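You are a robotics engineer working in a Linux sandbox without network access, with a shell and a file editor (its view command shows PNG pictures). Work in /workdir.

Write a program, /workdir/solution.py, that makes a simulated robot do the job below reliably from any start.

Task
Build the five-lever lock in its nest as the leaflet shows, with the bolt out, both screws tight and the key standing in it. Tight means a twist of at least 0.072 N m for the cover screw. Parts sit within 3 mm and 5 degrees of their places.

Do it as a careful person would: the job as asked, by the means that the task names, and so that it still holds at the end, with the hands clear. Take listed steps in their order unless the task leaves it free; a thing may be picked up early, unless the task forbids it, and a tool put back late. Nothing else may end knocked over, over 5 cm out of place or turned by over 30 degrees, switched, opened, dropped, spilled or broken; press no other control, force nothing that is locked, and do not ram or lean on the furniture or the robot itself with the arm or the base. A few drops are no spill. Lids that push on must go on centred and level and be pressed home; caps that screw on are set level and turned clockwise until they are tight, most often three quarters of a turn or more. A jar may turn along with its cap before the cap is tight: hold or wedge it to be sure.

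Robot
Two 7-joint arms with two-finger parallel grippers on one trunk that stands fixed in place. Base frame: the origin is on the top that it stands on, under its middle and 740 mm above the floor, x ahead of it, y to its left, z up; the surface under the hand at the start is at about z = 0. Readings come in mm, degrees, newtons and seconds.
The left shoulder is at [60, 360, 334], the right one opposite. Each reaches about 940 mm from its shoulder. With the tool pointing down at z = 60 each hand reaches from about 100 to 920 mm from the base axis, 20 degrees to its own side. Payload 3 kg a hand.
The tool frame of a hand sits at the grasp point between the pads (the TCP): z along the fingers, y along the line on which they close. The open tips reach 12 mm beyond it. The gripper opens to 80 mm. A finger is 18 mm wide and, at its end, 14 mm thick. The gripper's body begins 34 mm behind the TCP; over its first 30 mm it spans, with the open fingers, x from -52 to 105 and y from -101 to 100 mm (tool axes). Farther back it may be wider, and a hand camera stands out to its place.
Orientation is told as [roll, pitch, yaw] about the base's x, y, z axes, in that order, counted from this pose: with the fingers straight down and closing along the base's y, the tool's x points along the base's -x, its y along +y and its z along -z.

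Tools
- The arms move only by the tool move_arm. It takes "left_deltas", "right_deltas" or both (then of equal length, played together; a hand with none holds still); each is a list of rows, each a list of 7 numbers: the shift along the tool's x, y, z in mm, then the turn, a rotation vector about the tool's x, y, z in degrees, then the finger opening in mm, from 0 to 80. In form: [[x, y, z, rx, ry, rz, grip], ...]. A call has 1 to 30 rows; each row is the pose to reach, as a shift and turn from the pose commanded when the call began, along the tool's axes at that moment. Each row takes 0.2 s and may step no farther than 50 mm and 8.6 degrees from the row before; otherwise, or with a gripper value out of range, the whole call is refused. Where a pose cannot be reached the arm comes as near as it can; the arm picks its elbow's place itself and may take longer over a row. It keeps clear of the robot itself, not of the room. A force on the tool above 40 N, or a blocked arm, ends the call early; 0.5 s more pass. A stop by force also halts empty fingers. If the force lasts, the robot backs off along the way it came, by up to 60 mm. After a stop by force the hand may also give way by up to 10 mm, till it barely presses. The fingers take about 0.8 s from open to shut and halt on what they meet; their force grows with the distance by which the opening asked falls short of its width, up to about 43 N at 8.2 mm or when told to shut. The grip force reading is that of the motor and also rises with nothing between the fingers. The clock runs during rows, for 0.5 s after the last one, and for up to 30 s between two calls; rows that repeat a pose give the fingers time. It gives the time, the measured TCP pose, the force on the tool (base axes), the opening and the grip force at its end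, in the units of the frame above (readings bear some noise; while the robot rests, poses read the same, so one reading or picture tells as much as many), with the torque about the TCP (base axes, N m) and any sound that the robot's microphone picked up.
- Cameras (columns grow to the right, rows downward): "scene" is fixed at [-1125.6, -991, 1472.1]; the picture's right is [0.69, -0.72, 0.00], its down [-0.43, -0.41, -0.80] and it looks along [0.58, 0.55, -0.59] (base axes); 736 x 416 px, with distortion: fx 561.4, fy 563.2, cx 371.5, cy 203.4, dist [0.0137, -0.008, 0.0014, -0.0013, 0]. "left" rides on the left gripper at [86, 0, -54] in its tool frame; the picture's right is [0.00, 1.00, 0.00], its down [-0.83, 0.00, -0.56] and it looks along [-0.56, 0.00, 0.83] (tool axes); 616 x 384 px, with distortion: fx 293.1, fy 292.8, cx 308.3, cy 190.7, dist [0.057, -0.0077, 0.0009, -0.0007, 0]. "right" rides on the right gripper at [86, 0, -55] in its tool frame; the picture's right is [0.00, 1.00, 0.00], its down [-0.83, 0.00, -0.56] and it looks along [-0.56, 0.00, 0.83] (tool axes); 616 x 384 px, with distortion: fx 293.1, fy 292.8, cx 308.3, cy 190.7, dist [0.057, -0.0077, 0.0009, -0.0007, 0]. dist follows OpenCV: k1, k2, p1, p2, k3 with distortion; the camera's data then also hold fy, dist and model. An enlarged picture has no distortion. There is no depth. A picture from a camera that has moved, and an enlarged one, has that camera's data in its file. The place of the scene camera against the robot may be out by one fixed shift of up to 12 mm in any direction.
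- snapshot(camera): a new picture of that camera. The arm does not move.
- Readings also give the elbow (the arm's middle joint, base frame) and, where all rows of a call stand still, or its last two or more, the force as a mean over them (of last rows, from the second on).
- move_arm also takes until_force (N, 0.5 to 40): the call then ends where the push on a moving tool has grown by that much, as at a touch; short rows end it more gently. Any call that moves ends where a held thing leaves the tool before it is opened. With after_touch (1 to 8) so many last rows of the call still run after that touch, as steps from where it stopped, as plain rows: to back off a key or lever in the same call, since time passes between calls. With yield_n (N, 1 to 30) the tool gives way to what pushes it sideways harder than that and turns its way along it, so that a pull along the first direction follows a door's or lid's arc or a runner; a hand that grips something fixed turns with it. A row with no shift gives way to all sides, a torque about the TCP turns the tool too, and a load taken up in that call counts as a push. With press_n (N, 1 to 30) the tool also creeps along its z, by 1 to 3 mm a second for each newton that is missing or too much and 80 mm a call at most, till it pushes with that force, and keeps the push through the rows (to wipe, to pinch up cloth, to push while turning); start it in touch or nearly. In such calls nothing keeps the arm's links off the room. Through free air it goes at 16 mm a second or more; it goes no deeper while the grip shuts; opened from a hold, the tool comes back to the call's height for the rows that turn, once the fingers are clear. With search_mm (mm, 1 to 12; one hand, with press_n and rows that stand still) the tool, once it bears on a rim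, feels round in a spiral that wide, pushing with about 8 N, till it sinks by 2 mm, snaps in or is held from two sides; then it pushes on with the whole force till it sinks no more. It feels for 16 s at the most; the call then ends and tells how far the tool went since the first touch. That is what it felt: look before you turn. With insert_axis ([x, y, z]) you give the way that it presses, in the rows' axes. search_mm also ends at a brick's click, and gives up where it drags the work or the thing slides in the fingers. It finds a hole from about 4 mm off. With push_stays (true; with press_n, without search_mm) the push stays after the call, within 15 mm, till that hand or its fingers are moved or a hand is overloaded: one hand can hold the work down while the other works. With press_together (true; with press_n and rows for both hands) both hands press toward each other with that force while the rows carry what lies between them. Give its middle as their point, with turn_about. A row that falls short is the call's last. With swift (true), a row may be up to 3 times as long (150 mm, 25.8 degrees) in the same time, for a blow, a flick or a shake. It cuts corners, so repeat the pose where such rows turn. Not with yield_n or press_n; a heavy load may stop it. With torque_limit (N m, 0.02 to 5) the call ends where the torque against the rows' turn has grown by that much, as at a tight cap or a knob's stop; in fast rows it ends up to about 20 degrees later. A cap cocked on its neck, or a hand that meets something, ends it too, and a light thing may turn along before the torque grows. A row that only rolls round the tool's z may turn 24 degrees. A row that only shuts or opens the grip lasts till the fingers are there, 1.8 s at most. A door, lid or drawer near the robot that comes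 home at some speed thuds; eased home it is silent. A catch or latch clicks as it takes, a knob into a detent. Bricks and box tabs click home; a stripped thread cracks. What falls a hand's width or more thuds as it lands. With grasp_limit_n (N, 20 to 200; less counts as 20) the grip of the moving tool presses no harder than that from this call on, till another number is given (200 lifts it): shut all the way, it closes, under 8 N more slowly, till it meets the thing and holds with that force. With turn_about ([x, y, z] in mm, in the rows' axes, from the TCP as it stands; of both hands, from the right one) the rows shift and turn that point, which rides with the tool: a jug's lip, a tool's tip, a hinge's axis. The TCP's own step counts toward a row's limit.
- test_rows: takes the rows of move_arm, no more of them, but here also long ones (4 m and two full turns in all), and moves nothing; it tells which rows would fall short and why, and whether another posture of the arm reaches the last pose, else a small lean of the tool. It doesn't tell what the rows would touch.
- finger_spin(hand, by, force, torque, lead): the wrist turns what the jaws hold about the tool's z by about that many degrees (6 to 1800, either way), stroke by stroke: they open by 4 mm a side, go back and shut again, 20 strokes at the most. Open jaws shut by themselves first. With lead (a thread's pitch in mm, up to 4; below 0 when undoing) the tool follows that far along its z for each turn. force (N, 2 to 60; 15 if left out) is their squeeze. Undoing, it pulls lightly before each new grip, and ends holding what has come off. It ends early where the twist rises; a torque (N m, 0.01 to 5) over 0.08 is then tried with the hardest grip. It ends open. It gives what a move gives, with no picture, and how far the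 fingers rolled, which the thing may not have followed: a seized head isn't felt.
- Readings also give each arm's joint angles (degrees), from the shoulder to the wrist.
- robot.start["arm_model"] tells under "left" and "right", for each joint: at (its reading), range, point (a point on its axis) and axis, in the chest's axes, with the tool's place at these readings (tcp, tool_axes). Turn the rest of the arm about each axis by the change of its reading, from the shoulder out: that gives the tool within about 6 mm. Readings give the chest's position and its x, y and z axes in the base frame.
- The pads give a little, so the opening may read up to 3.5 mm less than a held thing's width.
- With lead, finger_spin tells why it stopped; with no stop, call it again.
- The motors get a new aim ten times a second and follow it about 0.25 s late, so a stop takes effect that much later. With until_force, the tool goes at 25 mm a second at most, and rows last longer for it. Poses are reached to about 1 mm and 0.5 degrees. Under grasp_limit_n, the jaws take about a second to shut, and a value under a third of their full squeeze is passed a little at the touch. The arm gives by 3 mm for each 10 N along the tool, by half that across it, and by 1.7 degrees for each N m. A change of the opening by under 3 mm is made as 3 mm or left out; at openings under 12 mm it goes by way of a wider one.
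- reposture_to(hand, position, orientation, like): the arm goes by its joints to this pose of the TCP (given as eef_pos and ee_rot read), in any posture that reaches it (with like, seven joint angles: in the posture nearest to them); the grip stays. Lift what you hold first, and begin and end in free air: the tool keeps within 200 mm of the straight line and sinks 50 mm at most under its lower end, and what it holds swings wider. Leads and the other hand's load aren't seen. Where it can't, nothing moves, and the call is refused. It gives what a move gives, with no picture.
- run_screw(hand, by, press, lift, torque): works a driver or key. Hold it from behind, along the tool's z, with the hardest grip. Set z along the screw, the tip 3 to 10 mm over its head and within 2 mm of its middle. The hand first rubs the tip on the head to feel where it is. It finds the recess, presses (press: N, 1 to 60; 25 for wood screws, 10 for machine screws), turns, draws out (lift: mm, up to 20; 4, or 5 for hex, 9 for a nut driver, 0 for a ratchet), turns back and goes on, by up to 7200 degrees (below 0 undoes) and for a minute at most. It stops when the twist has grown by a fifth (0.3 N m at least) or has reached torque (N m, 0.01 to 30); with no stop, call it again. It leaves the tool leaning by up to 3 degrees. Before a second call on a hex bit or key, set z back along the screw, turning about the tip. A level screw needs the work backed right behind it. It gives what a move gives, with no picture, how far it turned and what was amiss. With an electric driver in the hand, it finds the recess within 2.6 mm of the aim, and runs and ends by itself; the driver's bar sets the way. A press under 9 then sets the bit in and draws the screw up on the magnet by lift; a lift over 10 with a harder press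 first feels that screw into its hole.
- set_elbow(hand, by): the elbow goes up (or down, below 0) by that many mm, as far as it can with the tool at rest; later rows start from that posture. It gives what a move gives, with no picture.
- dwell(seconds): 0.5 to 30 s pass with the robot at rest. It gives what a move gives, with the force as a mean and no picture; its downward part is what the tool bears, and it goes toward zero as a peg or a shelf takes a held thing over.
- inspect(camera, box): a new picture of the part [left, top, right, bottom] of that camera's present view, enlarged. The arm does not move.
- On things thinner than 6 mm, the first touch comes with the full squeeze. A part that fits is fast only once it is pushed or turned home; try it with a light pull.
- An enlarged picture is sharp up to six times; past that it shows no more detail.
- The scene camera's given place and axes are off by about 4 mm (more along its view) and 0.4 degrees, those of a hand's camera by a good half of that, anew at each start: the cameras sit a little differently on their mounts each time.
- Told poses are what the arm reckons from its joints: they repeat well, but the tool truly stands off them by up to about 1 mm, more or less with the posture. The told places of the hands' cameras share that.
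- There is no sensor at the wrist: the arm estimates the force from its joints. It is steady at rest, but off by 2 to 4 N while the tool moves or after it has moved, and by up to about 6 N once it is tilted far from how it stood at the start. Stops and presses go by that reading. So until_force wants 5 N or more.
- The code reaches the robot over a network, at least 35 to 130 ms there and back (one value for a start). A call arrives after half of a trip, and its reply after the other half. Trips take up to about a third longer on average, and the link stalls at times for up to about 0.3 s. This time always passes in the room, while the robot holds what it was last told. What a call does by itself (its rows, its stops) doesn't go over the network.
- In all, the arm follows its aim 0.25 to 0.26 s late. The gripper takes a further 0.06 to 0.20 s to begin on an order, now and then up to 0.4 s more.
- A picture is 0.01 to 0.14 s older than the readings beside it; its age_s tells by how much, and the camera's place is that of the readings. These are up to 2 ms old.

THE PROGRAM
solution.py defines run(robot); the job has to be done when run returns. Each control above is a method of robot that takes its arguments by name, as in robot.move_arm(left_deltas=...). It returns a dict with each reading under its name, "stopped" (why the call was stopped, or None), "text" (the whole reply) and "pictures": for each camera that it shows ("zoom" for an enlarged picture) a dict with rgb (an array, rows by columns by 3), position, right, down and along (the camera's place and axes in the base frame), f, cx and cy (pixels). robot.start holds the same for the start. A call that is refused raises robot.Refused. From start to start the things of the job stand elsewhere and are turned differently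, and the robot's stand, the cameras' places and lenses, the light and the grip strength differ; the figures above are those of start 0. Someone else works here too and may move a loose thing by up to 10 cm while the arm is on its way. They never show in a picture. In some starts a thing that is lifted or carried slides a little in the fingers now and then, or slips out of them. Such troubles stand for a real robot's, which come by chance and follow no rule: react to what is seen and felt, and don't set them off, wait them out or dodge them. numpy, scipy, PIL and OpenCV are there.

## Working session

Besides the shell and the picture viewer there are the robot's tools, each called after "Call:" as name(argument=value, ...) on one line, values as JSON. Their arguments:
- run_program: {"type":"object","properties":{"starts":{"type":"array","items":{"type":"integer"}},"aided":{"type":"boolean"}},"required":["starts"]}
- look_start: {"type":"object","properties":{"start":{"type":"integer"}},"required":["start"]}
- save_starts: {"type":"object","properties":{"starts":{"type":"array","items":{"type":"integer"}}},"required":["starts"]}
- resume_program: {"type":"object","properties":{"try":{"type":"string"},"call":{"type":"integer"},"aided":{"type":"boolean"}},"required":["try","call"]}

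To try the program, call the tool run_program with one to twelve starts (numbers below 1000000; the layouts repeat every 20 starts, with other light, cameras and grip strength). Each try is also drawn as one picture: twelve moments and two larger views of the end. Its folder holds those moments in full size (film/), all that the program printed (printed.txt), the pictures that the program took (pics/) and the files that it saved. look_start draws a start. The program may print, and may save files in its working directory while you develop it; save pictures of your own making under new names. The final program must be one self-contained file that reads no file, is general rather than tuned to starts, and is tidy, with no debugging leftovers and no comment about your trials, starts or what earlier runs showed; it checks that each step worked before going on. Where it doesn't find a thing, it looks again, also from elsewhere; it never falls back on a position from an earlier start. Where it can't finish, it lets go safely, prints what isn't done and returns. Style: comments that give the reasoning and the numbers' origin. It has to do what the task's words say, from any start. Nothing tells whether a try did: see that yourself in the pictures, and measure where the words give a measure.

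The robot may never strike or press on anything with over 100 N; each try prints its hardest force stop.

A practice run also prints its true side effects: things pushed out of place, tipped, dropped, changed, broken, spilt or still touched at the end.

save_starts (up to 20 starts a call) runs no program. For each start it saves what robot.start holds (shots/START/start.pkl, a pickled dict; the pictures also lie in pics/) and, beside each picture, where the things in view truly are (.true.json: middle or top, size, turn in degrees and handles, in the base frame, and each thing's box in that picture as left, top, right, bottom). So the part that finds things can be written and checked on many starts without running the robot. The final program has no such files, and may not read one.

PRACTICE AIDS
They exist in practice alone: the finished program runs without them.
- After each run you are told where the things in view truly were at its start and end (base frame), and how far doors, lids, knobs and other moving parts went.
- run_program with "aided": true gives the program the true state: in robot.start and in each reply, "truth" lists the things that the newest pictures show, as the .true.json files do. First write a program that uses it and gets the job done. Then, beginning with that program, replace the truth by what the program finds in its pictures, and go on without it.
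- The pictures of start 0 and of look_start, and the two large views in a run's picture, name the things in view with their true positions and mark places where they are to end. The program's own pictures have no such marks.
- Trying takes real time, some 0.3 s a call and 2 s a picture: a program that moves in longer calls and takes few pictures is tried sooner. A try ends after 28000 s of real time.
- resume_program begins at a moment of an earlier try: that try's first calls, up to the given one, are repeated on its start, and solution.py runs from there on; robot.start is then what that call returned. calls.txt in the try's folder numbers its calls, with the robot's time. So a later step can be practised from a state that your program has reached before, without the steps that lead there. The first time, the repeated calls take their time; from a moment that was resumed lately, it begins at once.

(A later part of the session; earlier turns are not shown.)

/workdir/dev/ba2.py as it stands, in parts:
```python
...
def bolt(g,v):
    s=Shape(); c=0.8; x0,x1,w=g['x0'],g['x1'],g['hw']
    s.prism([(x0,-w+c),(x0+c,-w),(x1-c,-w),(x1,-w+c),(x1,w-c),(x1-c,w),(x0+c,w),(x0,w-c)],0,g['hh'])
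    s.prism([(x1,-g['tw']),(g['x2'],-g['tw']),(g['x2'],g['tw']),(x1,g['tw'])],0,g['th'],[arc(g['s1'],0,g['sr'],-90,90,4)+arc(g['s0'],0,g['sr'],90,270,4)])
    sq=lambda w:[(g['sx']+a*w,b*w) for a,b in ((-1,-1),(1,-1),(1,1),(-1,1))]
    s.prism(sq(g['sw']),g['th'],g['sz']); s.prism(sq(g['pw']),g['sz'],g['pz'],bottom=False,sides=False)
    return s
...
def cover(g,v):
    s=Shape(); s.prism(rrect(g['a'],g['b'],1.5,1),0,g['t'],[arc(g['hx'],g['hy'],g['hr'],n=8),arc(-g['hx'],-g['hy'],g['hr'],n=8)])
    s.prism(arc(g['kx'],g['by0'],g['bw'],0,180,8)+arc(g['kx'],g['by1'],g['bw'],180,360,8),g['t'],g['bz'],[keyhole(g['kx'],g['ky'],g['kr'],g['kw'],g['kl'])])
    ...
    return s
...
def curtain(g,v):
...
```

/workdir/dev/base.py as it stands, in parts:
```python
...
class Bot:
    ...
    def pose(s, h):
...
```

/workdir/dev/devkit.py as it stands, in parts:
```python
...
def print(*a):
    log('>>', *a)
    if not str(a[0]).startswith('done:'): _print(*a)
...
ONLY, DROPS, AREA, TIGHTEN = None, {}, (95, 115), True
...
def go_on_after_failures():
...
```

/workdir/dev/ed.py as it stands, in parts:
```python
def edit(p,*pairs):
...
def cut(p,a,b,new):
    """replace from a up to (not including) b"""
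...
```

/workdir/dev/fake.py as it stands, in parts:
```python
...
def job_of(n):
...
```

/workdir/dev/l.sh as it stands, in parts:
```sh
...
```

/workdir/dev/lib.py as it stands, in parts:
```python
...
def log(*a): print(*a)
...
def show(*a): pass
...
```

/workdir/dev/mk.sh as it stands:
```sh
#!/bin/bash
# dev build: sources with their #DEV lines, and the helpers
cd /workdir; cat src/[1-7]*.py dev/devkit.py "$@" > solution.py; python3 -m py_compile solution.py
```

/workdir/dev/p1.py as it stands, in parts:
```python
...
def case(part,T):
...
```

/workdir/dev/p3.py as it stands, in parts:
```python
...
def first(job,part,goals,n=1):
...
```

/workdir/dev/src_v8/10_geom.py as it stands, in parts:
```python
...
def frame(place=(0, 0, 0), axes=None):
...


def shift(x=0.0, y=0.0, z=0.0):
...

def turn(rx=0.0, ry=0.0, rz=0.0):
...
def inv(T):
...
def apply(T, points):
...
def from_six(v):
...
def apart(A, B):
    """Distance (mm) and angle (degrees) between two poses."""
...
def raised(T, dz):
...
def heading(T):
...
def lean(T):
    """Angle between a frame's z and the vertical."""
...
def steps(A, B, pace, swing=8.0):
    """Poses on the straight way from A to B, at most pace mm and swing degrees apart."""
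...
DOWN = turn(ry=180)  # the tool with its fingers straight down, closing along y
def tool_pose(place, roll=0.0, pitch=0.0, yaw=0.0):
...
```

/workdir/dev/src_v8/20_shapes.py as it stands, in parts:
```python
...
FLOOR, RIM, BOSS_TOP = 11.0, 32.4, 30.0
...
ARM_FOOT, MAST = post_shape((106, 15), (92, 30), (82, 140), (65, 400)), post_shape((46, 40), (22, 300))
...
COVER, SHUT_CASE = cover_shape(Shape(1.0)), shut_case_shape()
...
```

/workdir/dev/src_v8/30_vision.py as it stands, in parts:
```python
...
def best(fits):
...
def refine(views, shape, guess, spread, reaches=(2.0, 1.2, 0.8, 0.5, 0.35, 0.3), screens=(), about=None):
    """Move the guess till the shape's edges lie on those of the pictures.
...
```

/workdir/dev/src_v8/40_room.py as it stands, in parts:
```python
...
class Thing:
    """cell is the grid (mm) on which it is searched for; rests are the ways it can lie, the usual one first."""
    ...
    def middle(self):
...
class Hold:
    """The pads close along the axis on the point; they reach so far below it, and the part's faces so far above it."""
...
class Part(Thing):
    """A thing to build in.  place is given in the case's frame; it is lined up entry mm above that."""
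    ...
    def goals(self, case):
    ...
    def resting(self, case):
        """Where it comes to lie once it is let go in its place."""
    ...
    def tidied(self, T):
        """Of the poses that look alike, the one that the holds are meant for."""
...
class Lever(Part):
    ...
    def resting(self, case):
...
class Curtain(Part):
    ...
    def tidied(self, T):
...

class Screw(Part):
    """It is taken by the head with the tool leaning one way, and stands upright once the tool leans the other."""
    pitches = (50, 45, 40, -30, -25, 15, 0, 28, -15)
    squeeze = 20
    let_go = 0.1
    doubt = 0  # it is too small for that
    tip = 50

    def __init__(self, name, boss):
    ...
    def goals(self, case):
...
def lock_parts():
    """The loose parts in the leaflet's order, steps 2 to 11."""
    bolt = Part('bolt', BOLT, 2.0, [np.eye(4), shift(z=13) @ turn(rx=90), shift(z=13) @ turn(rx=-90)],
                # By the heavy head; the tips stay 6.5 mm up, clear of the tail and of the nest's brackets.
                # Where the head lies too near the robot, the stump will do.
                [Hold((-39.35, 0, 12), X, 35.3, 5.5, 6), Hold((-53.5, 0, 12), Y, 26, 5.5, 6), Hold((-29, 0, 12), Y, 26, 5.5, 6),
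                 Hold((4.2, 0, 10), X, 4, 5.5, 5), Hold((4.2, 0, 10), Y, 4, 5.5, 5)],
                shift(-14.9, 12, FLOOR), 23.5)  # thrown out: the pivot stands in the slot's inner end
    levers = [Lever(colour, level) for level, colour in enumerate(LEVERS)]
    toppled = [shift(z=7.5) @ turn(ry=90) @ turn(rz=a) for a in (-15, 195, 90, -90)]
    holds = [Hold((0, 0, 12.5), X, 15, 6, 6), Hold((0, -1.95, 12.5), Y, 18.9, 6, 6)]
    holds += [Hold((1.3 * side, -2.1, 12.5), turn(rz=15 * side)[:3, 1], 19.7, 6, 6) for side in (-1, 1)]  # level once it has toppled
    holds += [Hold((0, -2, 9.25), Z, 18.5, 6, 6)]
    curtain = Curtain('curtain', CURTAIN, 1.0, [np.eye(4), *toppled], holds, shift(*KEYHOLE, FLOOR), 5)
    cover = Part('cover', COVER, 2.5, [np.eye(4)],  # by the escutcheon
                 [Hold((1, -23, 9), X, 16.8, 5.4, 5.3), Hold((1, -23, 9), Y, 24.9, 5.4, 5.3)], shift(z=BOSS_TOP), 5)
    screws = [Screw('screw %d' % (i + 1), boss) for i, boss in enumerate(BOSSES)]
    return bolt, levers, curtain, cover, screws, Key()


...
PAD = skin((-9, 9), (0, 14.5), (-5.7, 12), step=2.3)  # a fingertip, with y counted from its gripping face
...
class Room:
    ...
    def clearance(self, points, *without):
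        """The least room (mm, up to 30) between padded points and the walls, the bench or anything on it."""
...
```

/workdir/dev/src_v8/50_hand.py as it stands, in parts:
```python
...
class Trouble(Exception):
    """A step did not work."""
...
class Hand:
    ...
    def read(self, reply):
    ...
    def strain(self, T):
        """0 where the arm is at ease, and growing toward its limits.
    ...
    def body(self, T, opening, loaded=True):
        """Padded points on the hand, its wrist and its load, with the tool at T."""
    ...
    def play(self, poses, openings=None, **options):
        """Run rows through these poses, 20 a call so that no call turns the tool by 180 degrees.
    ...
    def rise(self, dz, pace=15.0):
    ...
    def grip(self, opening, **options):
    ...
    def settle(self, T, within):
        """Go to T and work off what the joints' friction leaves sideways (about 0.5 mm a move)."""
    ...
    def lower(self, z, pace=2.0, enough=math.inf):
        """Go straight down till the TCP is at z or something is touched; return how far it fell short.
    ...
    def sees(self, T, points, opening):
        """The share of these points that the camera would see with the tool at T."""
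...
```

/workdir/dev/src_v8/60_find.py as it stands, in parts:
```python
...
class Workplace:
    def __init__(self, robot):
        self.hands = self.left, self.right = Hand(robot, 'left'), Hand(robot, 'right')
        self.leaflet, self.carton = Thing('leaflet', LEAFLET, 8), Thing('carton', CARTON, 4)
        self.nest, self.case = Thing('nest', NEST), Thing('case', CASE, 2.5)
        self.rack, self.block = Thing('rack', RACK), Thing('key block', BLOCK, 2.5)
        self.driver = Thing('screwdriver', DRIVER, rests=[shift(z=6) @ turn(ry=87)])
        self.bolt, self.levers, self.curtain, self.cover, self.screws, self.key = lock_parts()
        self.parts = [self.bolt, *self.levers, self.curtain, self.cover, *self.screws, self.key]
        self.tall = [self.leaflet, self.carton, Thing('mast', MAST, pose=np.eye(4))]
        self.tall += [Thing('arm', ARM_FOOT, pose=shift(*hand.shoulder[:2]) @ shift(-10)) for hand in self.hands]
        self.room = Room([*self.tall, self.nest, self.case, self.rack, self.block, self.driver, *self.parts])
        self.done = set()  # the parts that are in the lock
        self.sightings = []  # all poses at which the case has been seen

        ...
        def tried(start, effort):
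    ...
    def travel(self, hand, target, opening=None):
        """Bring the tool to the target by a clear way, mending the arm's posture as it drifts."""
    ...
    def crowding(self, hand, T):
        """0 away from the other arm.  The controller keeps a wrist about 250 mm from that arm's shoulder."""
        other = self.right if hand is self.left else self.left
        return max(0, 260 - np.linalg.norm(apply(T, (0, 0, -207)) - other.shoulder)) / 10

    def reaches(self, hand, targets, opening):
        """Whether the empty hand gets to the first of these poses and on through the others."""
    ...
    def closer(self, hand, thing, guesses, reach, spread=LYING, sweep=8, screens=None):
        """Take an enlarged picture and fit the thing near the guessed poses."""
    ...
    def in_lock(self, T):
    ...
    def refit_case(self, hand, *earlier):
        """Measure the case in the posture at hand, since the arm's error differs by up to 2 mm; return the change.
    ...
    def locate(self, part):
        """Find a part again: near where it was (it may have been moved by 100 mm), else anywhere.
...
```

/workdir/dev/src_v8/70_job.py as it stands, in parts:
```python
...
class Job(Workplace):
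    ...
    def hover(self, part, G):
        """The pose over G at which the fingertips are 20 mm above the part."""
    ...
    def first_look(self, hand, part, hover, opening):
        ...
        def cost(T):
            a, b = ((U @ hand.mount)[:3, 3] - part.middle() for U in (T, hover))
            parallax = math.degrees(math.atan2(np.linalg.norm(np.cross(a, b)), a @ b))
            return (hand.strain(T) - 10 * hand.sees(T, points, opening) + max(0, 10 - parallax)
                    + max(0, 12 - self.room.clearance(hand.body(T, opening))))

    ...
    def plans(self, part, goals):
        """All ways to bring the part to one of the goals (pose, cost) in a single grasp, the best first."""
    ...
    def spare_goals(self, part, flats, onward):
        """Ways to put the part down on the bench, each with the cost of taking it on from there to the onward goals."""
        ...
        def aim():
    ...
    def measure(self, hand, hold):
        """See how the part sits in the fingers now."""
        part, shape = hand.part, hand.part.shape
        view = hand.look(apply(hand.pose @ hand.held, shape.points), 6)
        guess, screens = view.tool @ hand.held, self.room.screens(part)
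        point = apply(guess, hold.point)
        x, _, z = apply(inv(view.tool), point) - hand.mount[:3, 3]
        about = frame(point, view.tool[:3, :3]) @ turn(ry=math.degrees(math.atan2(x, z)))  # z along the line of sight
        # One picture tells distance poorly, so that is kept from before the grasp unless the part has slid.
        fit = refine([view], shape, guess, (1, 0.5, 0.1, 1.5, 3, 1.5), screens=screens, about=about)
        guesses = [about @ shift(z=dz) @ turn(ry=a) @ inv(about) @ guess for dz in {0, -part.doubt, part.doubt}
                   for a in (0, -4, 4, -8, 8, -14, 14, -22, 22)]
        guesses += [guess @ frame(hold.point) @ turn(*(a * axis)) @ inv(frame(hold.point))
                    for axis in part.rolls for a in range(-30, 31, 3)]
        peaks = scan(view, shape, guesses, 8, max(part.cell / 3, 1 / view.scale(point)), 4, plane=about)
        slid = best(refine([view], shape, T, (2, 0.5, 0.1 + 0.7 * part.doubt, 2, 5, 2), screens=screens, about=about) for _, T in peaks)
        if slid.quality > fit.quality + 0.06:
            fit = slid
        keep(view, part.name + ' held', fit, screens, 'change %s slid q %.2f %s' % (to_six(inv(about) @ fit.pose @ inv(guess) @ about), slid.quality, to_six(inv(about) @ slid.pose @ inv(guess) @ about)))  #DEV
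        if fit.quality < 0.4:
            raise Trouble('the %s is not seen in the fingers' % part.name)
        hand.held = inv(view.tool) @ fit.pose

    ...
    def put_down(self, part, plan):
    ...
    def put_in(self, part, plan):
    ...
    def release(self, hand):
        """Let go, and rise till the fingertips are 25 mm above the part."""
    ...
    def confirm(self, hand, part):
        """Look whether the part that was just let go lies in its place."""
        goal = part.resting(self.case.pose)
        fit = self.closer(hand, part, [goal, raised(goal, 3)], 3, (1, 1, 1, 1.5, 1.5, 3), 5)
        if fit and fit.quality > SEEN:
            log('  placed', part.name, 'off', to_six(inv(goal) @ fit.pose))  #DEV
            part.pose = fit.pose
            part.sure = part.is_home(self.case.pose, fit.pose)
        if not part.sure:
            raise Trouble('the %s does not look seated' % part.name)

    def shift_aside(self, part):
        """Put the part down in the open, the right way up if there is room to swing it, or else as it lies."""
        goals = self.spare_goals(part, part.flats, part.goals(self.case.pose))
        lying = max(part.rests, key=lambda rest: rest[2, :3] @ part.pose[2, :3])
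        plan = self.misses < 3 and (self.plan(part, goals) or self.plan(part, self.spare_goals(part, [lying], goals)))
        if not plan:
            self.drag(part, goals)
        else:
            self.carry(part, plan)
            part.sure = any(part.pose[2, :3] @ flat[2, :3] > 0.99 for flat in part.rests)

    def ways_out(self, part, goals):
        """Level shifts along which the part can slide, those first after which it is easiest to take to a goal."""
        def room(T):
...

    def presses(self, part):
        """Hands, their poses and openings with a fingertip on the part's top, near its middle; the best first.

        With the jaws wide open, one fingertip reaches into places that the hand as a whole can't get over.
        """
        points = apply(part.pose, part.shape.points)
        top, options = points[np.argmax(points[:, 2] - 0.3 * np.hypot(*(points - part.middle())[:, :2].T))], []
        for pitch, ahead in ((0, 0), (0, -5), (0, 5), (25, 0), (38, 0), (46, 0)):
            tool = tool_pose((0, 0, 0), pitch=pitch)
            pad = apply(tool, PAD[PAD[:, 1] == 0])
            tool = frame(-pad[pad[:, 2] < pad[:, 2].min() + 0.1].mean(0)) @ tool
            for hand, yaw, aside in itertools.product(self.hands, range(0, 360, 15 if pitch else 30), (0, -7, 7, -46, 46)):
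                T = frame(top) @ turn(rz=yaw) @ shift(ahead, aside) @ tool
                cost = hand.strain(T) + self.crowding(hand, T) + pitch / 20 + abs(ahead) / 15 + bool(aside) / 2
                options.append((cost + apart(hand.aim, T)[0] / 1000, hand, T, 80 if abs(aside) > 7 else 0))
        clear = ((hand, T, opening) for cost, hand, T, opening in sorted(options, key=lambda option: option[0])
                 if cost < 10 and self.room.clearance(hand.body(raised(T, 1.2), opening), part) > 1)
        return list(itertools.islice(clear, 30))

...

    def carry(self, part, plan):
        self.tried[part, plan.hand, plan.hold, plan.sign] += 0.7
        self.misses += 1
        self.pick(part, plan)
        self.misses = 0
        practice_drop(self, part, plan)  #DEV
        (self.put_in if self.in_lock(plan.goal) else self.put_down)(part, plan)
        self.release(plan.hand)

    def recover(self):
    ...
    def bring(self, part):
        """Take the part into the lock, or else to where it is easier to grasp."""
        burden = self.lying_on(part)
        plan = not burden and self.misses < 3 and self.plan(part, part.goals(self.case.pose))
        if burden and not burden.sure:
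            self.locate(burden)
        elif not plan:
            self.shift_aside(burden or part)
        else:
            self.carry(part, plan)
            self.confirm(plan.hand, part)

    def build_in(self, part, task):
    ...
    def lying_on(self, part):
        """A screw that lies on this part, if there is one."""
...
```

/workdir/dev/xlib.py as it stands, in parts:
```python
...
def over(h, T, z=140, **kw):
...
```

```bash
cd /workdir; for r in runs/*_start1 runs/*_start101 runs/*_start121 runs/*_start21; do [ -f $r/log.txt ] && grep -q "put in cover\|== cover" $r/log.txt && { echo == $r; dev/l.sh $(basename $r) 0 3000 175 | awk '/=====.* cover/{f=1} /=====.* screw/{f=0} f' | grep -v -E "_case|round_|spot|uneasy" | head -24; }; done
```

```text
== runs/046_start101
 263.3 ===== cover t 263.3
 263.3 plan cover right hold (1, -23, 9) pitch 46 yaw 145 -> 0 lean 46 cost 3.8 room 6.8 6.4 
 263.3 test right  row 7, 8, 9, 10, 11, 12, 13, 14, 15, 16, 17, 18, 19, 20, 21, 22, 23 (row 7: meets the robot's body; short by 22.0 mm;AP)
 263.3 test right  row 7, 8, 9, 10, 11 (row 7: meets the robot's body; short by 22.0 mm;AP)
 263.3 plan cover right hold (1, -23, 9) pitch 40 yaw 145 -> 0 lean 40 cost 4.6 room 6.8 6.2 
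 263.3 test right  row 7, 8, 9, 10, 11, 12, 13, 14 (row 7: meets the robot's body; short by 30.0 mm;AP)
 263.3 test right  row 7, 8, 9, 10, 11 (row 7: meets the robot's body; short by 30.0 mm;AP)
 263.3 plan cover right hold (1, -23, 9) pitch 40 yaw 55 -> -90 lean 40 cost 8.1 room 6.8 2.7 
 263.3 plan cover right hold (1, -23, 9) pitch 46 yaw 55 -> -90 lean 46 cost 8.1 room 6.8 2.7 
 263.3 plan cover right hold (1, -23, 9) pitch -30 yaw -125 -> 90 lean 30 cost 8.2 room 6.8 2.7 
 263.3 plan cover right hold (1, -23, 9) pitch 30 yaw 55 -> -90 lean 30 cost 10.0 room 6.8 2.7 
 277.5 limber right 1.9 [64. 0. 10. 168. 14. 41. 6.] [64. 0. 10. 169. 14. 41. 6.] REFUSED
 277.5 050_cover q 0.99 [56.17 -174.93 0.2 0.08 -0.13 55.24]
 281.0 051_cover_stereo q 0.96 [56.16 -174.97 0.29 0.09 -0.15 55.23] flat
 286.8 grip short 0.4 off [0.05 0.16 -0.34] right [76.8 -185.3 19.1] miss [-0.06 0.19 0.23] F [1.1, -1.1, -1.5] gap 24.4 31.3 q [-36 -20 129 169 57 40 -22]
 306.6 foretold [32. 29. 39. 154. 11. -26. -219.] [164. -66. -112. 143. -121. 36. -127.]
 309.1 053_cover_held q 0.92 [302.68 97. 38.06 0.09 -0.34 -90.13] change [-0.44 -0.16 -0.09 0.06 -0. 0.05]
 315.2 seat off [0.37 0.17 -0.3]
 318.8 054_cover q 0.81 [303.41 97.56 30.91 -0.88 -0.9 -89.91]
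 318.8 placed cover off [0.93 0.1 0.51 -0.08 -1.22 0.03]
 318.8 >> the cover is in
== runs/047_start121
 279.6 ===== cover t 279.6
 279.6 plan cover right hold (1, -23, 9) pitch 46 yaw 145 -> 0 lean 46 cost 3.7 room 4.9 5.6 
 279.6 test right  row 7, 8, 9, 10, 11, 12, 13, 14, 15, 16, 17, 18, 19, 20, 21, 22, 23 (row 7: meets the robot's body; short by 42.0 mm;AP)
 279.6 test right  row 7, 8, 9, 10, 11 (row 7: meets the robot's body; short by 42.0 mm;AP)
 279.6 plan cover right hold (1, -23, 9) pitch 40 yaw 145 -> 0 lean 40 cost 4.5 room 4.9 5.5 
 279.6 test right  row 7, 8, 9, 10, 11, 12, 13, 14, 15, 16, 17, 18, 19, 20, 21 (row 7: meets the robot's body; short by 32.0 mm;AP)
 279.6 test right  row 7, 8, 9, 10, 11 (row 7: meets the robot's body; short by 32.0 mm;AP)
 279.6 plan cover right hold (1, -23, 9) pitch 40 yaw 55 -> -90 lean 40 cost 8.1 room 4.8 2.7 
 279.6 plan cover right hold (1, -23, 9) pitch 46 yaw 55 -> -90 lean 46 cost 8.1 room 4.8 2.7 
 279.6 plan cover right hold (1, -23, 9) pitch -30 yaw -125 -> 90 lean 30 cost 8.2 room 4.8 2.7 
 279.6 plan cover right hold (1, -23, 9) pitch 30 yaw 55 -> -90 lean 30 cost 10.0 room 4.8 2.7 
 299.4 limber right 1.9 [65. 0. 9. 169. 15. 40. 5.] [65. 0. 9. 169. 15. 40. 5.] REFUSED
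 299.4 053_cover q 0.98 [57.05 -175.78 0.88 0.02 -0.07 55.44]
 302.7 054_cover_stereo q 0.97 [57.09 -175.84 0.84 0.13 -0.04 55.45] flat
 308.8 grip short 0.3 off [0.33 0.29 -0.16] right [77.5 -186.3 19.6] miss [-0.35 -0.01 0.61] F [-0.5, -1.1, 2.9] gap 24.3 35.1 q [-36 -20 129 170 57 40 -22]
 329.0 foretold [31. -617. -445. 281. -474. 656. -339.] [163. -68. -112. 144. -121. 37. -129.]
 331.7 056_cover_held q 0.93 [300.45 100.27 39.12 -0.4 -0.15 -89.97] change [0.47 -0.23 -0.04 0.16 -0.34 0.06]
 335.8 ! right [279. 95.5 52.7] miss [-0.13 0.01 3.42] F [1.2, -0.9, 2.9] gap 24.3 34.6 q [159 -72 -116 136 -115 33 -144] ["TOUCH row 6
 337.3 ! right [278.8 95.3 52.7] miss [-0.2 -0.2 3.41] F [1.0, -1.3, 3.1] gap 24.3 34.9 q [157 -75 -114 136 -116 36 -146] ["TOUCH row 5
 337.3 seat caught [-0.52 -0.44 2.41]
 344.3 ! right [279.5 93.5 49.8] miss [0.7 -1.8 -2.9] F [1.1, -0.1, 3.8] gap 24.3 34.9 q [157 -75 -115 136 -118 35 -145] ['the right tool went since the first touch: [0.7, -1.
 344.3 felt right [279.5 93.5 49.8] miss [0. 0. 0.] F [1.1, -0.1, 3.8] gap 24.3 34.9 q [157 -75 -115 136 -118 35 -145] ['the right tool went since the first touch: [0.7, -1.6,
 344.3 seat off [0.18 -2.24 -0.49]
 348.0 057_cover q 0.92 [302.01 99.79 31.22 0.19 -0.28 -89.86]
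```

```bash
cd /workdir; for r in runs/05[0-8]_* runs/049_*; do [ -f $r/log.txt ] && awk -v r=$(basename $r) '/  plan /{p=$0} /grip short/{print r, p}' $r/log.txt; done | sed -e 's/  */ /g' | awk '{for(i=1;i<=NF;i++) if($i=="cost") c=$(i+1); if(c>5.4 && $NF !~ /\]/) print}' | sed 's/ plan//; s/ hold//; s/ lever//' | cut -c1-130 | grep -v "057_"; for r in runs/05[68]_*; do awk '/  plan /{p=$0} /grip short/{print p}' $r/log.txt; done | wc -l
```

```text
050_start133 269.0 screw 1 right (0, 0, 1.5) pitch 50 yaw 7 -> 90 lean 27 cost 7.7 room 2.4 2.2 
051_start137 1684.9 screw 1 left (0, 0, 1.5) pitch -30 yaw -40 -> -120 lean 47 cost 12.5 room 2.3 0.3 
051_start137 2491.7 key right (0, 0, 63.1) pitch 0 yaw 90 -> 90 lean 28 cost 5.6 room 24.9 17.4 
051_start138 378.6 white right (-47, 0, 1) pitch 20 yaw 60 -> 91 lean 23 cost 5.7 room 0.5 0.9 
051_start138 1007.1 black right (-47, 0, 1) pitch 30 yaw 132 -> 91 lean 30 cost 6.2 room 0.4 1.0 
051_start138 3014.7 screw 2 right (0, 0, 1.5) pitch 50 yaw -124 -> -30 lean 39 cost 14.3 room 2.5 0.8 
051_start138 3710.8 screw 2 right (0, 0, 1.5) pitch 50 yaw -170 -> 180 lean 33 cost 8.7 room 3.1 0.5 
051_start138 4258.6 screw 2 right (0, 0, 1.5) pitch 45 yaw -139 -> -150 lean 32 cost 5.8 room 1.4 0.9 
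054_start27 183.8 key right (0, 0, 63.1) pitch 40 yaw -129 -> -90 lean 50 cost 6.1 room 2.2 18.7 
054_start27 234.5 key left (0, 0, 63.1) pitch -30 yaw 104 -> -90 lean 60 cost 7.6 room 1.8 19.1 
056_start154 10.1 bolt right (4.2, 0, 10) pitch 46 yaw 29 -> -180 lean 46 cost 7.5 room 3.5 3.7 
056_start156 610.0 screw 2 right (0, 0, 1.5) pitch 50 yaw -114 -> 0 lean 27 cost 12.7 room 2.3 2.2 
058_start161 284.4 cover right (1, -23, 9) pitch -30 yaw -125 -> 90 lean 30 cost 8.6 room 4.9 2.7 
058_start161 389.7 cover right (1, -23, 9) pitch 30 yaw 55 -> -90 lean 30 cost 9.8 room 5.2 2.7 
058_start161 477.4 cover right (1, -23, 9) pitch 30 yaw 55 -> -90 lean 30 cost 10.5 room 5.1 2.7 
058_start161 562.7 cover right (1, -23, 9) pitch 30 yaw 55 -> -90 lean 30 cost 11.1 room 5.1 2.7 
058_start161 651.1 cover right (1, -23, 9) pitch 30 yaw 55 -> -90 lean 30 cost 11.8 room 5.0 2.7 
058_start161 737.8 cover right (1, -23, 9) pitch 30 yaw 55 -> -90 lean 30 cost 12.5 room 5.1 2.7 
058_start161 820.2 cover right (1, -23, 9) pitch 30 yaw 55 -> -90 lean 30 cost 13.2 room 4.9 2.7 
058_start161 1000.9 screw 1 right (0, 0, 1.5) pitch 40 yaw 11 -> 120 lean 37 cost 5.9 room 1.1 1.0 
058_start161 1144.7 screw 1 left (0, 0, 1.5) pitch 40 yaw 9 -> 150 lean 32 cost 6.3 room 0.6 1.7 
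058_start161 1377.5 screw 1 left (0, 0, 1.5) pitch -30 yaw 132 -> -120 lean 47 cost 13.1 room 1.0 0.3 
058_start161 1617.6 screw 1 right (0, 0, 1.5) pitch 40 yaw 11 -> 120 lean 32 cost 5.9 room 2.5 1.8 
058_start161 1846.2 screw 1 left (0, 0, 1.5) pitch -30 yaw 172 -> -60 lean 42 cost 7.7 room 0.9 0.5 
058_start161 2027.9 screw 2 right (0, 0, 1.5) pitch 40 yaw 82 -> -90 lean 37 cost 8.8 room 1.8 0.4 
058_start173 150.6 red left (-32, -0.575, 1) pitch 20 yaw -37 -> -88 lean 20 cost 5.8 room 1.7 0.7 
058_start173 861.8 key right (0, 0, 63.1) pitch 40 yaw 76 -> 70 lean 45 cost 6.7 room 1.0 13.1 
058_start177 123.1 green left (-47, 0, 1) pitch 20 yaw -7 -> -88 lean 20 cost 5.6 room 1.2 1.0 
058_start179 344.3 screw 1 left (0, 0, 1.5) pitch 50 yaw 155 -> -120 lean 27 cost 9.5 room 1.8 1.8 
058_start179 445.9 screw 2 right (0, 0, 1.5) pitch 50 yaw -114 -> 0 lean 27 cost 6.9 room 2.0 2.3 
049_start131 389.1 screw 1 left (0, 0, 1.5) pitch 40 yaw -168 -> 150 lean 37 cost 6.0 room 0.6 1.0 
049_start134 49.1 bolt left (4.2, 0, 10) pitch -20 yaw -151 -> 0 lean 20 cost 7.8 room 5.7 6.0 
049_start134 172.7 red right (-47, 0, 1) pitch 20 yaw 94 -> 92 lean 20 cost 5.5 room 0.5 0.9 
049_start134 267.0 red left (-47, 0, 1) pitch 10 yaw -87 -> -88 lean 10 cost 5.8 room 1.8 1.0 
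049_start134 360.2 red right (-47, 0, 1) pitch 20 yaw 93 -> 91 lean 20 cost 6.5 room 0.9 0.9 
049_start134 390.1 red right (-47, 0, 1) pitch 20 yaw 94 -> 92 lean 20 cost 6.6 room 1.5 0.9 
049_start134 420.0 red left (-47, 0, 1) pitch 20 yaw -86 -> -88 lean 20 cost 6.2 room 2.2 1.0 
049_start134 458.1 red left (-47, 0, 1) pitch 20 yaw -87 -> -88 lean 20 cost 6.7 room 2.0 1.0 
049_start140 142.1 green left (-47, 0, 1) pitch 20 yaw -3 -> -89 lean 20 cost 6.4 room 5.0 1.0 
161
```

```bash
cd /workdir; export OPENBLAS_NUM_THREADS=1; cat > dev/e1.py <<'E'
exec(open('dev/ed.py').read())
edit('60_find.py',
('''        """0 away from the other arm.  The controller keeps a wrist about 250 mm from that arm's shoulder."""
        other = self.right if hand is self.left else self.left
''','''        """0 away from the robot itself.

        The controller keeps a wrist about 250 mm from the other arm's shoulder, and the middles of the
        camera and of the hand's two ends 136 mm from the axis of an arm's foot.
        """
        other = self.right if hand is self.left else self.left
        bulges = apply(T, [(86, 0, -72), (0, -78, -60), (0, 78, -60)])
        if any(np.hypot(*(bulges - foot.pose[:3, 3])[:, :2].T).min() < 138 for foot in self.feet):
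            return math.inf
'''),
('''        self.tall = [self.leaflet, self.carton, Thing('mast', MAST, pose=np.eye(4))]
        self.tall += [Thing('arm', ARM_FOOT, pose=shift(*hand.shoulder[:2]) @ shift(-10)) for hand in self.hands]
''','''        self.feet = [Thing('arm', ARM_FOOT, pose=shift(*hand.shoulder[:2]) @ shift(-10)) for hand in self.hands]
        self.tall = [self.leaflet, self.carton, Thing('mast', MAST, pose=np.eye(4)), *self.feet]
'''))
edit('70_job.py',
('''            return (hand.strain(T) - 10 * hand.sees(T, points, opening) + max(0, 10 - parallax)
''','''            return (hand.strain(T) + self.crowding(hand, T) - 10 * hand.sees(T, points, opening) + max(0, 10 - parallax)
'''),
('''        slid = best(refine([view], shape, T, (2, 0.5, 0.1 + 0.7 * part.doubt, 2, 5, 2), screens=screens, about=about) for _, T in peaks)
        if slid.quality > fit.quality + 0.06:
''','''        slides = (refine([view], shape, T, (2, 0.5, 0.1 + 0.7 * part.doubt, 2, 5, 2), screens=screens, about=about) for _, T in peaks)
        slid = best(slid for slid in slides if abs(apply(inv(about) @ slid.pose, hold.point)[1]) < 2.5) or fit  # between the pads
        if slid.quality > fit.quality + 0.06:
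'''),
('''        goal = part.resting(self.case.pose)
        fit = self.closer(hand, part, [goal, raised(goal, 3)], 3, (1, 1, 1, 1.5, 1.5, 3), 5)
''','''        goal = part.resting(self.case.pose)
        fit = self.closer(hand, part, [goal, raised(goal, 3)], 3, (1, 1, 1, 1.5, 1.5, 3), 5)
'''),
('''        if not plan:
            self.drag(part, goals)
        else:
            self.carry(part, plan)
            part.sure = any(part.pose[2, :3] @ flat[2, :3] > 0.99 for flat in part.rests)
''','''        if plan:
            self.carry(part, plan)
        else:
            self.drag(part, goals)
'''),
('''        (self.put_in if self.in_lock(plan.goal) else self.put_down)(part, plan)
        self.release(plan.hand)
''','''        if self.in_lock(plan.goal):
            self.put_in(part, plan)
            self.release(plan.hand)
            self.confirm(self.rub_in(part) if part is self.cover else plan.hand, part)
        else:
            self.put_down(part, plan)
            self.release(plan.hand)
            part.sure = any(part.pose[2, :3] @ rest[2, :3] > 0.99 for rest in part.rests)
'''),
('''        burden = self.lying_on(part)
        plan = not burden and self.misses < 3 and self.plan(part, part.goals(self.case.pose))
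        if burden and not burden.sure:
            self.locate(burden)
        elif not plan:
            self.shift_aside(burden or part)
        else:
            self.carry(part, plan)
            self.confirm(plan.hand, part)
''','''        burden, goals = self.lying_on(part), part.goals(self.case.pose)
        plan = not burden and self.misses < 3 and self.plan(part, goals)
        if plan and plan.cost > 7:  # two easy grasps are surer than a hard one
            detour = self.plan(part, self.spare_goals(part, part.flats, goals))
            plan = detour if detour and detour.cost + 1 < plan.cost else plan
        if burden and not burden.sure:
            self.locate(burden)
        elif plan:
            self.carry(part, plan)
        else:
            self.shift_aside(burden or part)
'''))
cut('70_job.py','    def presses(self, part):','    def carry(self, part, plan):','''    def presses(self, part, spot):
        """Hands, their poses and openings with a fingertip on this spot of the part; the best first.

        With the jaws wide open, one fingertip reaches into places that the hand as a whole can't get over.
        """
        options = []
        for pitch, ahead in ((0, 0), (0, -5), (0, 5), (25, 0), (32, 0), (39, 0), (46, 0), (53, 0)):
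            tool = tool_pose((0, 0, 0), pitch=pitch)
            pad = apply(tool, PAD[PAD[:, 1] == 0])
            tool = frame(-pad[pad[:, 2] < pad[:, 2].min() + 0.1].mean(0)) @ tool
            for hand, yaw, aside in itertools.product(self.hands, np.arange(0, 360, 7.5 if pitch else 30), (0, -7, 7, -46, 46, -51, 51)):
                T = frame(spot) @ turn(rz=yaw) @ shift(ahead, aside) @ tool
                cost = hand.strain(T) + self.crowding(hand, T) + pitch / 20 + abs(ahead) / 15 + abs(aside) / 30
                options.append((cost + apart(hand.aim, T)[0] / 1000, hand, T, 80 if abs(aside) > 7 else 0))
        return ((hand, T, opening) for cost, hand, T, opening in sorted(options, key=lambda option: option[0])
                if cost < 10 and self.room.clearance(hand.body(raised(T, 1.2), opening), part) > 1)

    def slide(self, part, hand, T, opening, track):
        """Press a fingertip on the part, with the tool at T, and move it through these level shifts."""
        above = self.hover(part, T)
        self.travel(hand, above, opening)
        hand.settle(raised(T, 8), 0.7)
        if hand.lower(T[2, 3] - 4, enough=7) < 7:
            show(hand, '  pressed')  #DEV
            pressed = raised(hand.pose, -1.5)  # the arm gives by 1.5 mm for 5 N
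            stops = [pressed] + [shift(*step) @ pressed for step in track]
            hand.play([pressed] + [U for A, B in zip(stops, stops[1:]) for U in steps(A, B, 4) + [B]], until_force=18)
            show(hand, '  slid')  #DEV
        hand.rise(above[2, 3] - hand.aim[2, 3], 10)

    def drags(self, part, goals):
        """The ways (hand, pose, opening, angle, step) to drag a part that the controller agrees with, the best first."""
        points = apply(part.pose, part.shape.points)
        top = points[np.argmax(points[:, 2] - 0.3 * np.hypot(*(points - part.middle())[:, :2].T))]
        presses = dict(enumerate(itertools.islice(self.presses(part, top), 50)))
        for angle, step in self.ways_out(part, goals):
            for i, (hand, T, opening) in list(presses.items()):
                track = (shift(*(share * step + 1.2 * Z)) @ T for share in (1, 0.7, 0.4))
                if all(self.room.clearance(hand.body(U, opening), part) > 1 and self.crowding(hand, U) < 10 for U in track):
                    if self.reaches(hand, [self.hover(part, T), T, shift(*step) @ T], opening):
                        yield hand, T, opening, angle, step
                    del presses[i]

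    def drag(self, part, goals):
        """Draw a part that can't be grasped where it lies to where it can."""
        self.misses, part.sure = 0, False
        choice = next(self.drags(part, goals), None)
        if choice is None:
            raise Trouble('no hand can grasp the %s' % part.name)
        hand, T, opening, angle, step = choice
        log('  drag', part.name, hand.side, step, 'from', T[:3, 3], 'yaw', round(heading(T @ DOWN)), 'lean', round(lean(T @ DOWN)), opening)  #DEV
        self.tried[part, angle] += 1
        self.slide(part, hand, T, opening, [step])

    def rub_in(self, cover):
        """Slide the cover to and fro under a fingertip, and return the hand that did it.

        It has only 0.4 mm of play, so one edge often stays up on the rim when it is let go; this drops it in.
        """
        for hand, T, opening in itertools.islice(self.presses(cover, apply(cover.pose, (0, 14, 2.4))), 10):
            if self.reaches(hand, [self.hover(cover, T), T], opening):
                star = [(x, y, 0) for x, y in ((4, 4), (-4, -4), (0, 0), (4, -4), (-4, 4), (0, 0))]
                self.slide(cover, hand, T, opening, star @ self.case.pose[:3, :3].T)
                hand.grip(80)
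                cover.pose = cover.resting(self.case.pose)
                self.refit_case(hand)
                return hand
        raise Trouble('no hand can press the cover home')

''')
edit('40_room.py',
('''class Screw(Part):''','''class Cover(Part):
    let_go = 2.6  # just above the rim
    loose = (1.5, 1.4, 1.5, 3)  # one that hangs on the rim tilts by 1.3 to 1.8 degrees


class Screw(Part):'''),
('''    cover = Part('cover', COVER, 2.5, [np.eye(4)],  # by the escutcheon
                 [Hold((1, -23, 9), X, 16.8, 5.4, 5.3), Hold((1, -23, 9), Y, 24.9, 5.4, 5.3)], shift(z=BOSS_TOP), 5)
''','''    cover = Cover('cover', COVER, 2.5, [np.eye(4)],  # by the escutcheon
                  [Hold((1, -23, 9), X, 16.8, 5.4, 5.3), Hold((1, -23, 9), Y, 24.9, 5.4, 5.3)], shift(z=BOSS_TOP), 6)
'''))
E
python3 dev/e1.py; cat > dev/p8.py <<'E'
exec(open('dev/fake.py').read())
def tell(part):
    t=time.time(); goals=job.spare_goals(part,part.flats,part.goals(job.case.pose))
    for gs in (part.goals(job.case.pose),goals):
        print('  ',[(plan.hand.side,plan.hold.skew,plan.hold.width,plan.pitch,round(heading(G@DOWN)),round(plan.cost,1)) for plan,G,P in itertools.islice((w for i,w in enumerate(job.plans(part,gs)) if i%4==0),4)],'%.0f s'%(time.time()-t))
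    points = apply(part.pose, part.shape.points); top = points[np.argmax(points[:, 2] - 0.3 * np.hypot(*(points - part.middle())[:, :2].T))]
    p=list(itertools.islice(job.presses(part,top),50)); print('  ',len(p),[(h.side,round(heading(T@DOWN)),round(lean(T@DOWN)),o) for h,T,o in p[:12]],'%.0f s'%(time.time()-t))
for n,six in ((17,[182.4,-365,4.5,-101.2,18.8,127.2]),(17,[180.4,-366,4.5,-101.2,18.8,127.2]),(13,[241.07,-355.34,4.22,-49.39,65.34,62.04]),(16,[222.01,-282.04,4.33,36.65,70.69,-46.08])):
    job=job_of(n); s=job.screws[0]; s.pose=s.tidied(from_six(six)); print(n)
    job.cover.pose=None; job.bolt.pose=None; job.curtain.pose=None; job.case.shape=SHUT_CASE; tell(s)
job=job_of(1); tell(job.cover)
E
python3 dev/p8.py
```

```text
17
   [] 7 s
   [('left', 22, 9.2, -15, -179, np.float64(20.4)), ('left', 22, 9.2, -15, -179, np.float64(22.5)), ('left', 22, 9.2, -15, -179, np.float64(26.5))] 7 s
   8 [('right', 7, 53, 80), ('right', 0, 53, 80), ('right', 7, 53, 80), ('left', 7, 53, 80), ('left', 7, 53, 80), ('left', 0, 53, 80), ('left', -38, 25, 80), ('left', -30, 32, 80)] 8 s
17
   [] 7 s
   [('left', 22, 9.2, -15, -179, np.float64(20.6)), ('left', 22, 9.2, -15, -179, np.float64(22.7)), ('left', 22, 9.2, -15, -179, np.float64(26.7))] 7 s
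   5 [('right', 7, 53, 80), ('right', 7, 53, 80), ('left', 7, 53, 80), ('left', 7, 53, 80), ('left', -38, 25, 80)] 8 s
13
   [] 8 s
   [('right', 0, 16.9, 50, -16, np.float64(15.1)), ('right', 0, 16.9, 50, -16, np.float64(16.8)), ('right', 0, 16.9, 50, -16, np.float64(17.9)), ('right', 0, 16.9, 50, -16, np.float64(19.0))] 8 s
   50 [('right', -22, 46, 0), ('right', -30, 46, 0), ('right', -38, 46, 0), ('right', -45, 46, 0), ('right', -53, 46, 0), ('right', -30, 46, 0), ('right', -38, 46, 0), ('right', -22, 46, 0), ('right', -45, 46, 0), ('right', -53, 46, 0), ('right', -22, 46, 0), ('right', -30, 46, 0)] 9 s
16
   [] 7 s
   [] 7 s
   50 [('left', -60, 0, 80), ('right', 75, 46, 0), ('left', -60, 0, 80), ('left', -60, 0, 80), ('left', -60, 0, 80), ('right', 90, 53, 0), ('left', -38, 25, 80), ('left', -45, 25, 80), ('left', -53, 25, 80), ('left', 120, 25, 80), ('right', 98, 53, 0), ('left', -60, 0, 80)] 8 s
   [('right', 0, 16.8, 46, 145, np.float64(3.9)), ('right', 0, 24.9, -30, -125, np.float64(8.1))] 2 s
   [('right', 0, 16.8, 46, 145, np.float64(4.4)), ('right', 0, 16.8, 46, 145, np.float64(4.5)), ('right', 0, 24.9, 46, 55, np.float64(5.0)), ('right', 0, 16.8, 40, 145, np.float64(5.2))] 2 s
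   50 [('right', 75, 39, 0), ('right', 45, 46, 0), ('right', 53, 46, 0), ('right', 60, 46, 0), ('right', 68, 46, 0), ('right', 75, 46, 0), ('right', 82, 39, 0), ('right', 75, 39, 0), ('right', 68, 39, 0), ('right', 37, 46, 0), ('right', 75, 39, 0), ('right', 75, 46, 0)] 3 s
```

```bash
cd /workdir; cat > dev/d5.py <<'E'
TRIES=9; TIGHTEN=False; ONLY=['cover','screw']
go_on_after_failures()
Job.last_look=lambda self: None
E
dev/mk.sh dev/d5.py
```

```text
(no output)
```

Call:
run_program(starts=[177,161])

```text
start 177: the program ran to its end; ended at 414 s after 223 calls; force stops 1, the hardest at 40 N; side effects: none; picture: runs/061_start177/film.png
truly, at the start (base frame, mm): deadbolt middle [98.0, -94.0, 9.0], turned 158.0 degrees; red-dot lever middle [310.0, 148.0, 13.0], turned 2.0 degrees; green-dot lever middle [310.0, 317.0, 13.0], turned -3.0 degrees; white-dot lever middle [310.0, 91.0, 13.0], turned 1.0 degrees; blue-dot lever middle [310.0, 263.0, 13.0], turned -1.0 degrees; black-dot lever middle [310.0, 204.0, 13.0], turned 3.0 degrees; keyhole curtain middle [404.0, -71.0, 9.0], turned -91.0 degrees; lock cover middle [339.0, -337.0, 7.0], turned -78.0 degrees; lever key middle [266.0, -423.0, 41.0], turned -90.0 degrees; cover screw middle [186.0, -366.0, 3.0], turned -72.0 degrees; cover screw middle [193.0, -165.0, 4.0], turned 119.0 degrees; leaflet middle [594.0, 120.0, 133.0], turned -98.0 degrees; yellow screwdriver middle [461.0, -238.0, 15.0], turned -97.0 degrees; stock carton middle [650.0, -490.0, 45.0], turned -95.0 degrees; lock case middle [303.0, -52.0, 20.0], turned -90.0 degrees
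truly, at the end (base frame, mm): deadbolt middle [98.0, -94.0, 9.0], turned 158.0 degrees; red-dot lever middle [310.0, 148.0, 13.0], turned 2.0 degrees; green-dot lever middle [310.0, 317.0, 13.0], turned -3.0 degrees; white-dot lever middle [310.0, 91.0, 13.0], turned 1.0 degrees; blue-dot lever middle [310.0, 263.0, 13.0], turned -1.0 degrees; black-dot lever middle [310.0, 204.0, 13.0], turned 3.0 degrees; keyhole curtain middle [404.0, -71.0, 9.0], turned -91.0 degrees; lock cover middle [304.0, -52.0, 37.0], turned -90.0 degrees; lever key middle [266.0, -423.0, 41.0], turned -90.0 degrees; cover screw middle [185.0, -348.0, 4.0], turned -106.0 degrees; lock case middle [303.0, -52.0, 20.0], turned -90.0 degrees; brass padlock middle [303.0, -768.0, 9.0], turned -82.0 degrees; key packet middle [413.0, -775.0, 9.0], turned -96.0 degrees; white box inner wall middle [353.0, -916.0, 2.0], turned to -0.0 degrees (shut 90.0, open 0.0); white box wall top middle [353.0, -945.0, 2.0], turned to -0.0 degrees (shut 90.0, open 0.0)
truly, parts that move: white box inner wall turns from 90 (shut) to 0 (open) degrees: -0 at the start, -0 to -0 on the way, -0 at the end; white box wall top turns from 90 (shut) to 0 (open) degrees: -0 at the start, -0 to -0 on the way, -0 at the end
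the left arm was stopped on its way
the left arm was stopped on its way
the left arm was stopped on its way
GAVE UP could not put in the screw 2

start 161: the program ran to its end; ended at 228 s after 190 calls; force stops 0; side effects: none; picture: runs/061_start161/film.png
truly, at the start (base frame, mm): deadbolt middle [372.0, -292.0, 9.0], turned -58.0 degrees; red-dot lever middle [310.0, 298.0, 13.0], turned 2.0 degrees; green-dot lever middle [310.0, 467.0, 13.0], turned -3.0 degrees; white-dot lever middle [310.0, 241.0, 13.0], turned 1.0 degrees; blue-dot lever middle [310.0, 413.0, 13.0], turned -1.0 degrees; black-dot lever middle [310.0, 354.0, 13.0], turned 3.0 degrees; keyhole curtain middle [164.0, 197.0, 9.0], turned 74.0 degrees; lock cover middle [57.0, -175.0, 7.0], turned 55.0 degrees; lever key middle [266.0, -273.0, 41.0], turned -90.0 degrees; leaflet middle [552.0, 240.0, 133.0], turned -91.0 degrees; yellow screwdriver middle [446.0, -92.0, 15.0], turned -91.0 degrees; stock carton middle [650.0, -340.0, 45.0], turned -95.0 degrees
truly, at the end (base frame, mm): deadbolt middle [372.0, -292.0, 9.0], turned -58.0 degrees; red-dot lever middle [310.0, 298.0, 13.0], turned 2.0 degrees; green-dot lever middle [310.0, 467.0, 13.0], turned -3.0 degrees; white-dot lever middle [310.0, 241.0, 13.0], turned 1.0 degrees; blue-dot lever middle [310.0, 413.0, 13.0], turned -1.0 degrees; black-dot lever middle [310.0, 354.0, 13.0], turned 3.0 degrees; lock cover middle [304.0, 98.0, 37.0], turned -90.0 degrees; lever key middle [266.0, -273.0, 41.0], turned -90.0 degrees; cover screw middle [272.0, 145.0, 33.0], turned 131.0 degrees; cover screw middle [334.0, 51.0, 33.0], turned -45.0 degrees; lock case middle [303.0, 98.0, 20.0], turned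 -90.0 degrees; leaflet middle [552.0, 240.0, 133.0], turned -91.0 degrees; yellow screwdriver middle [446.0, -92.0, 15.0], turned -91.0 degrees
```

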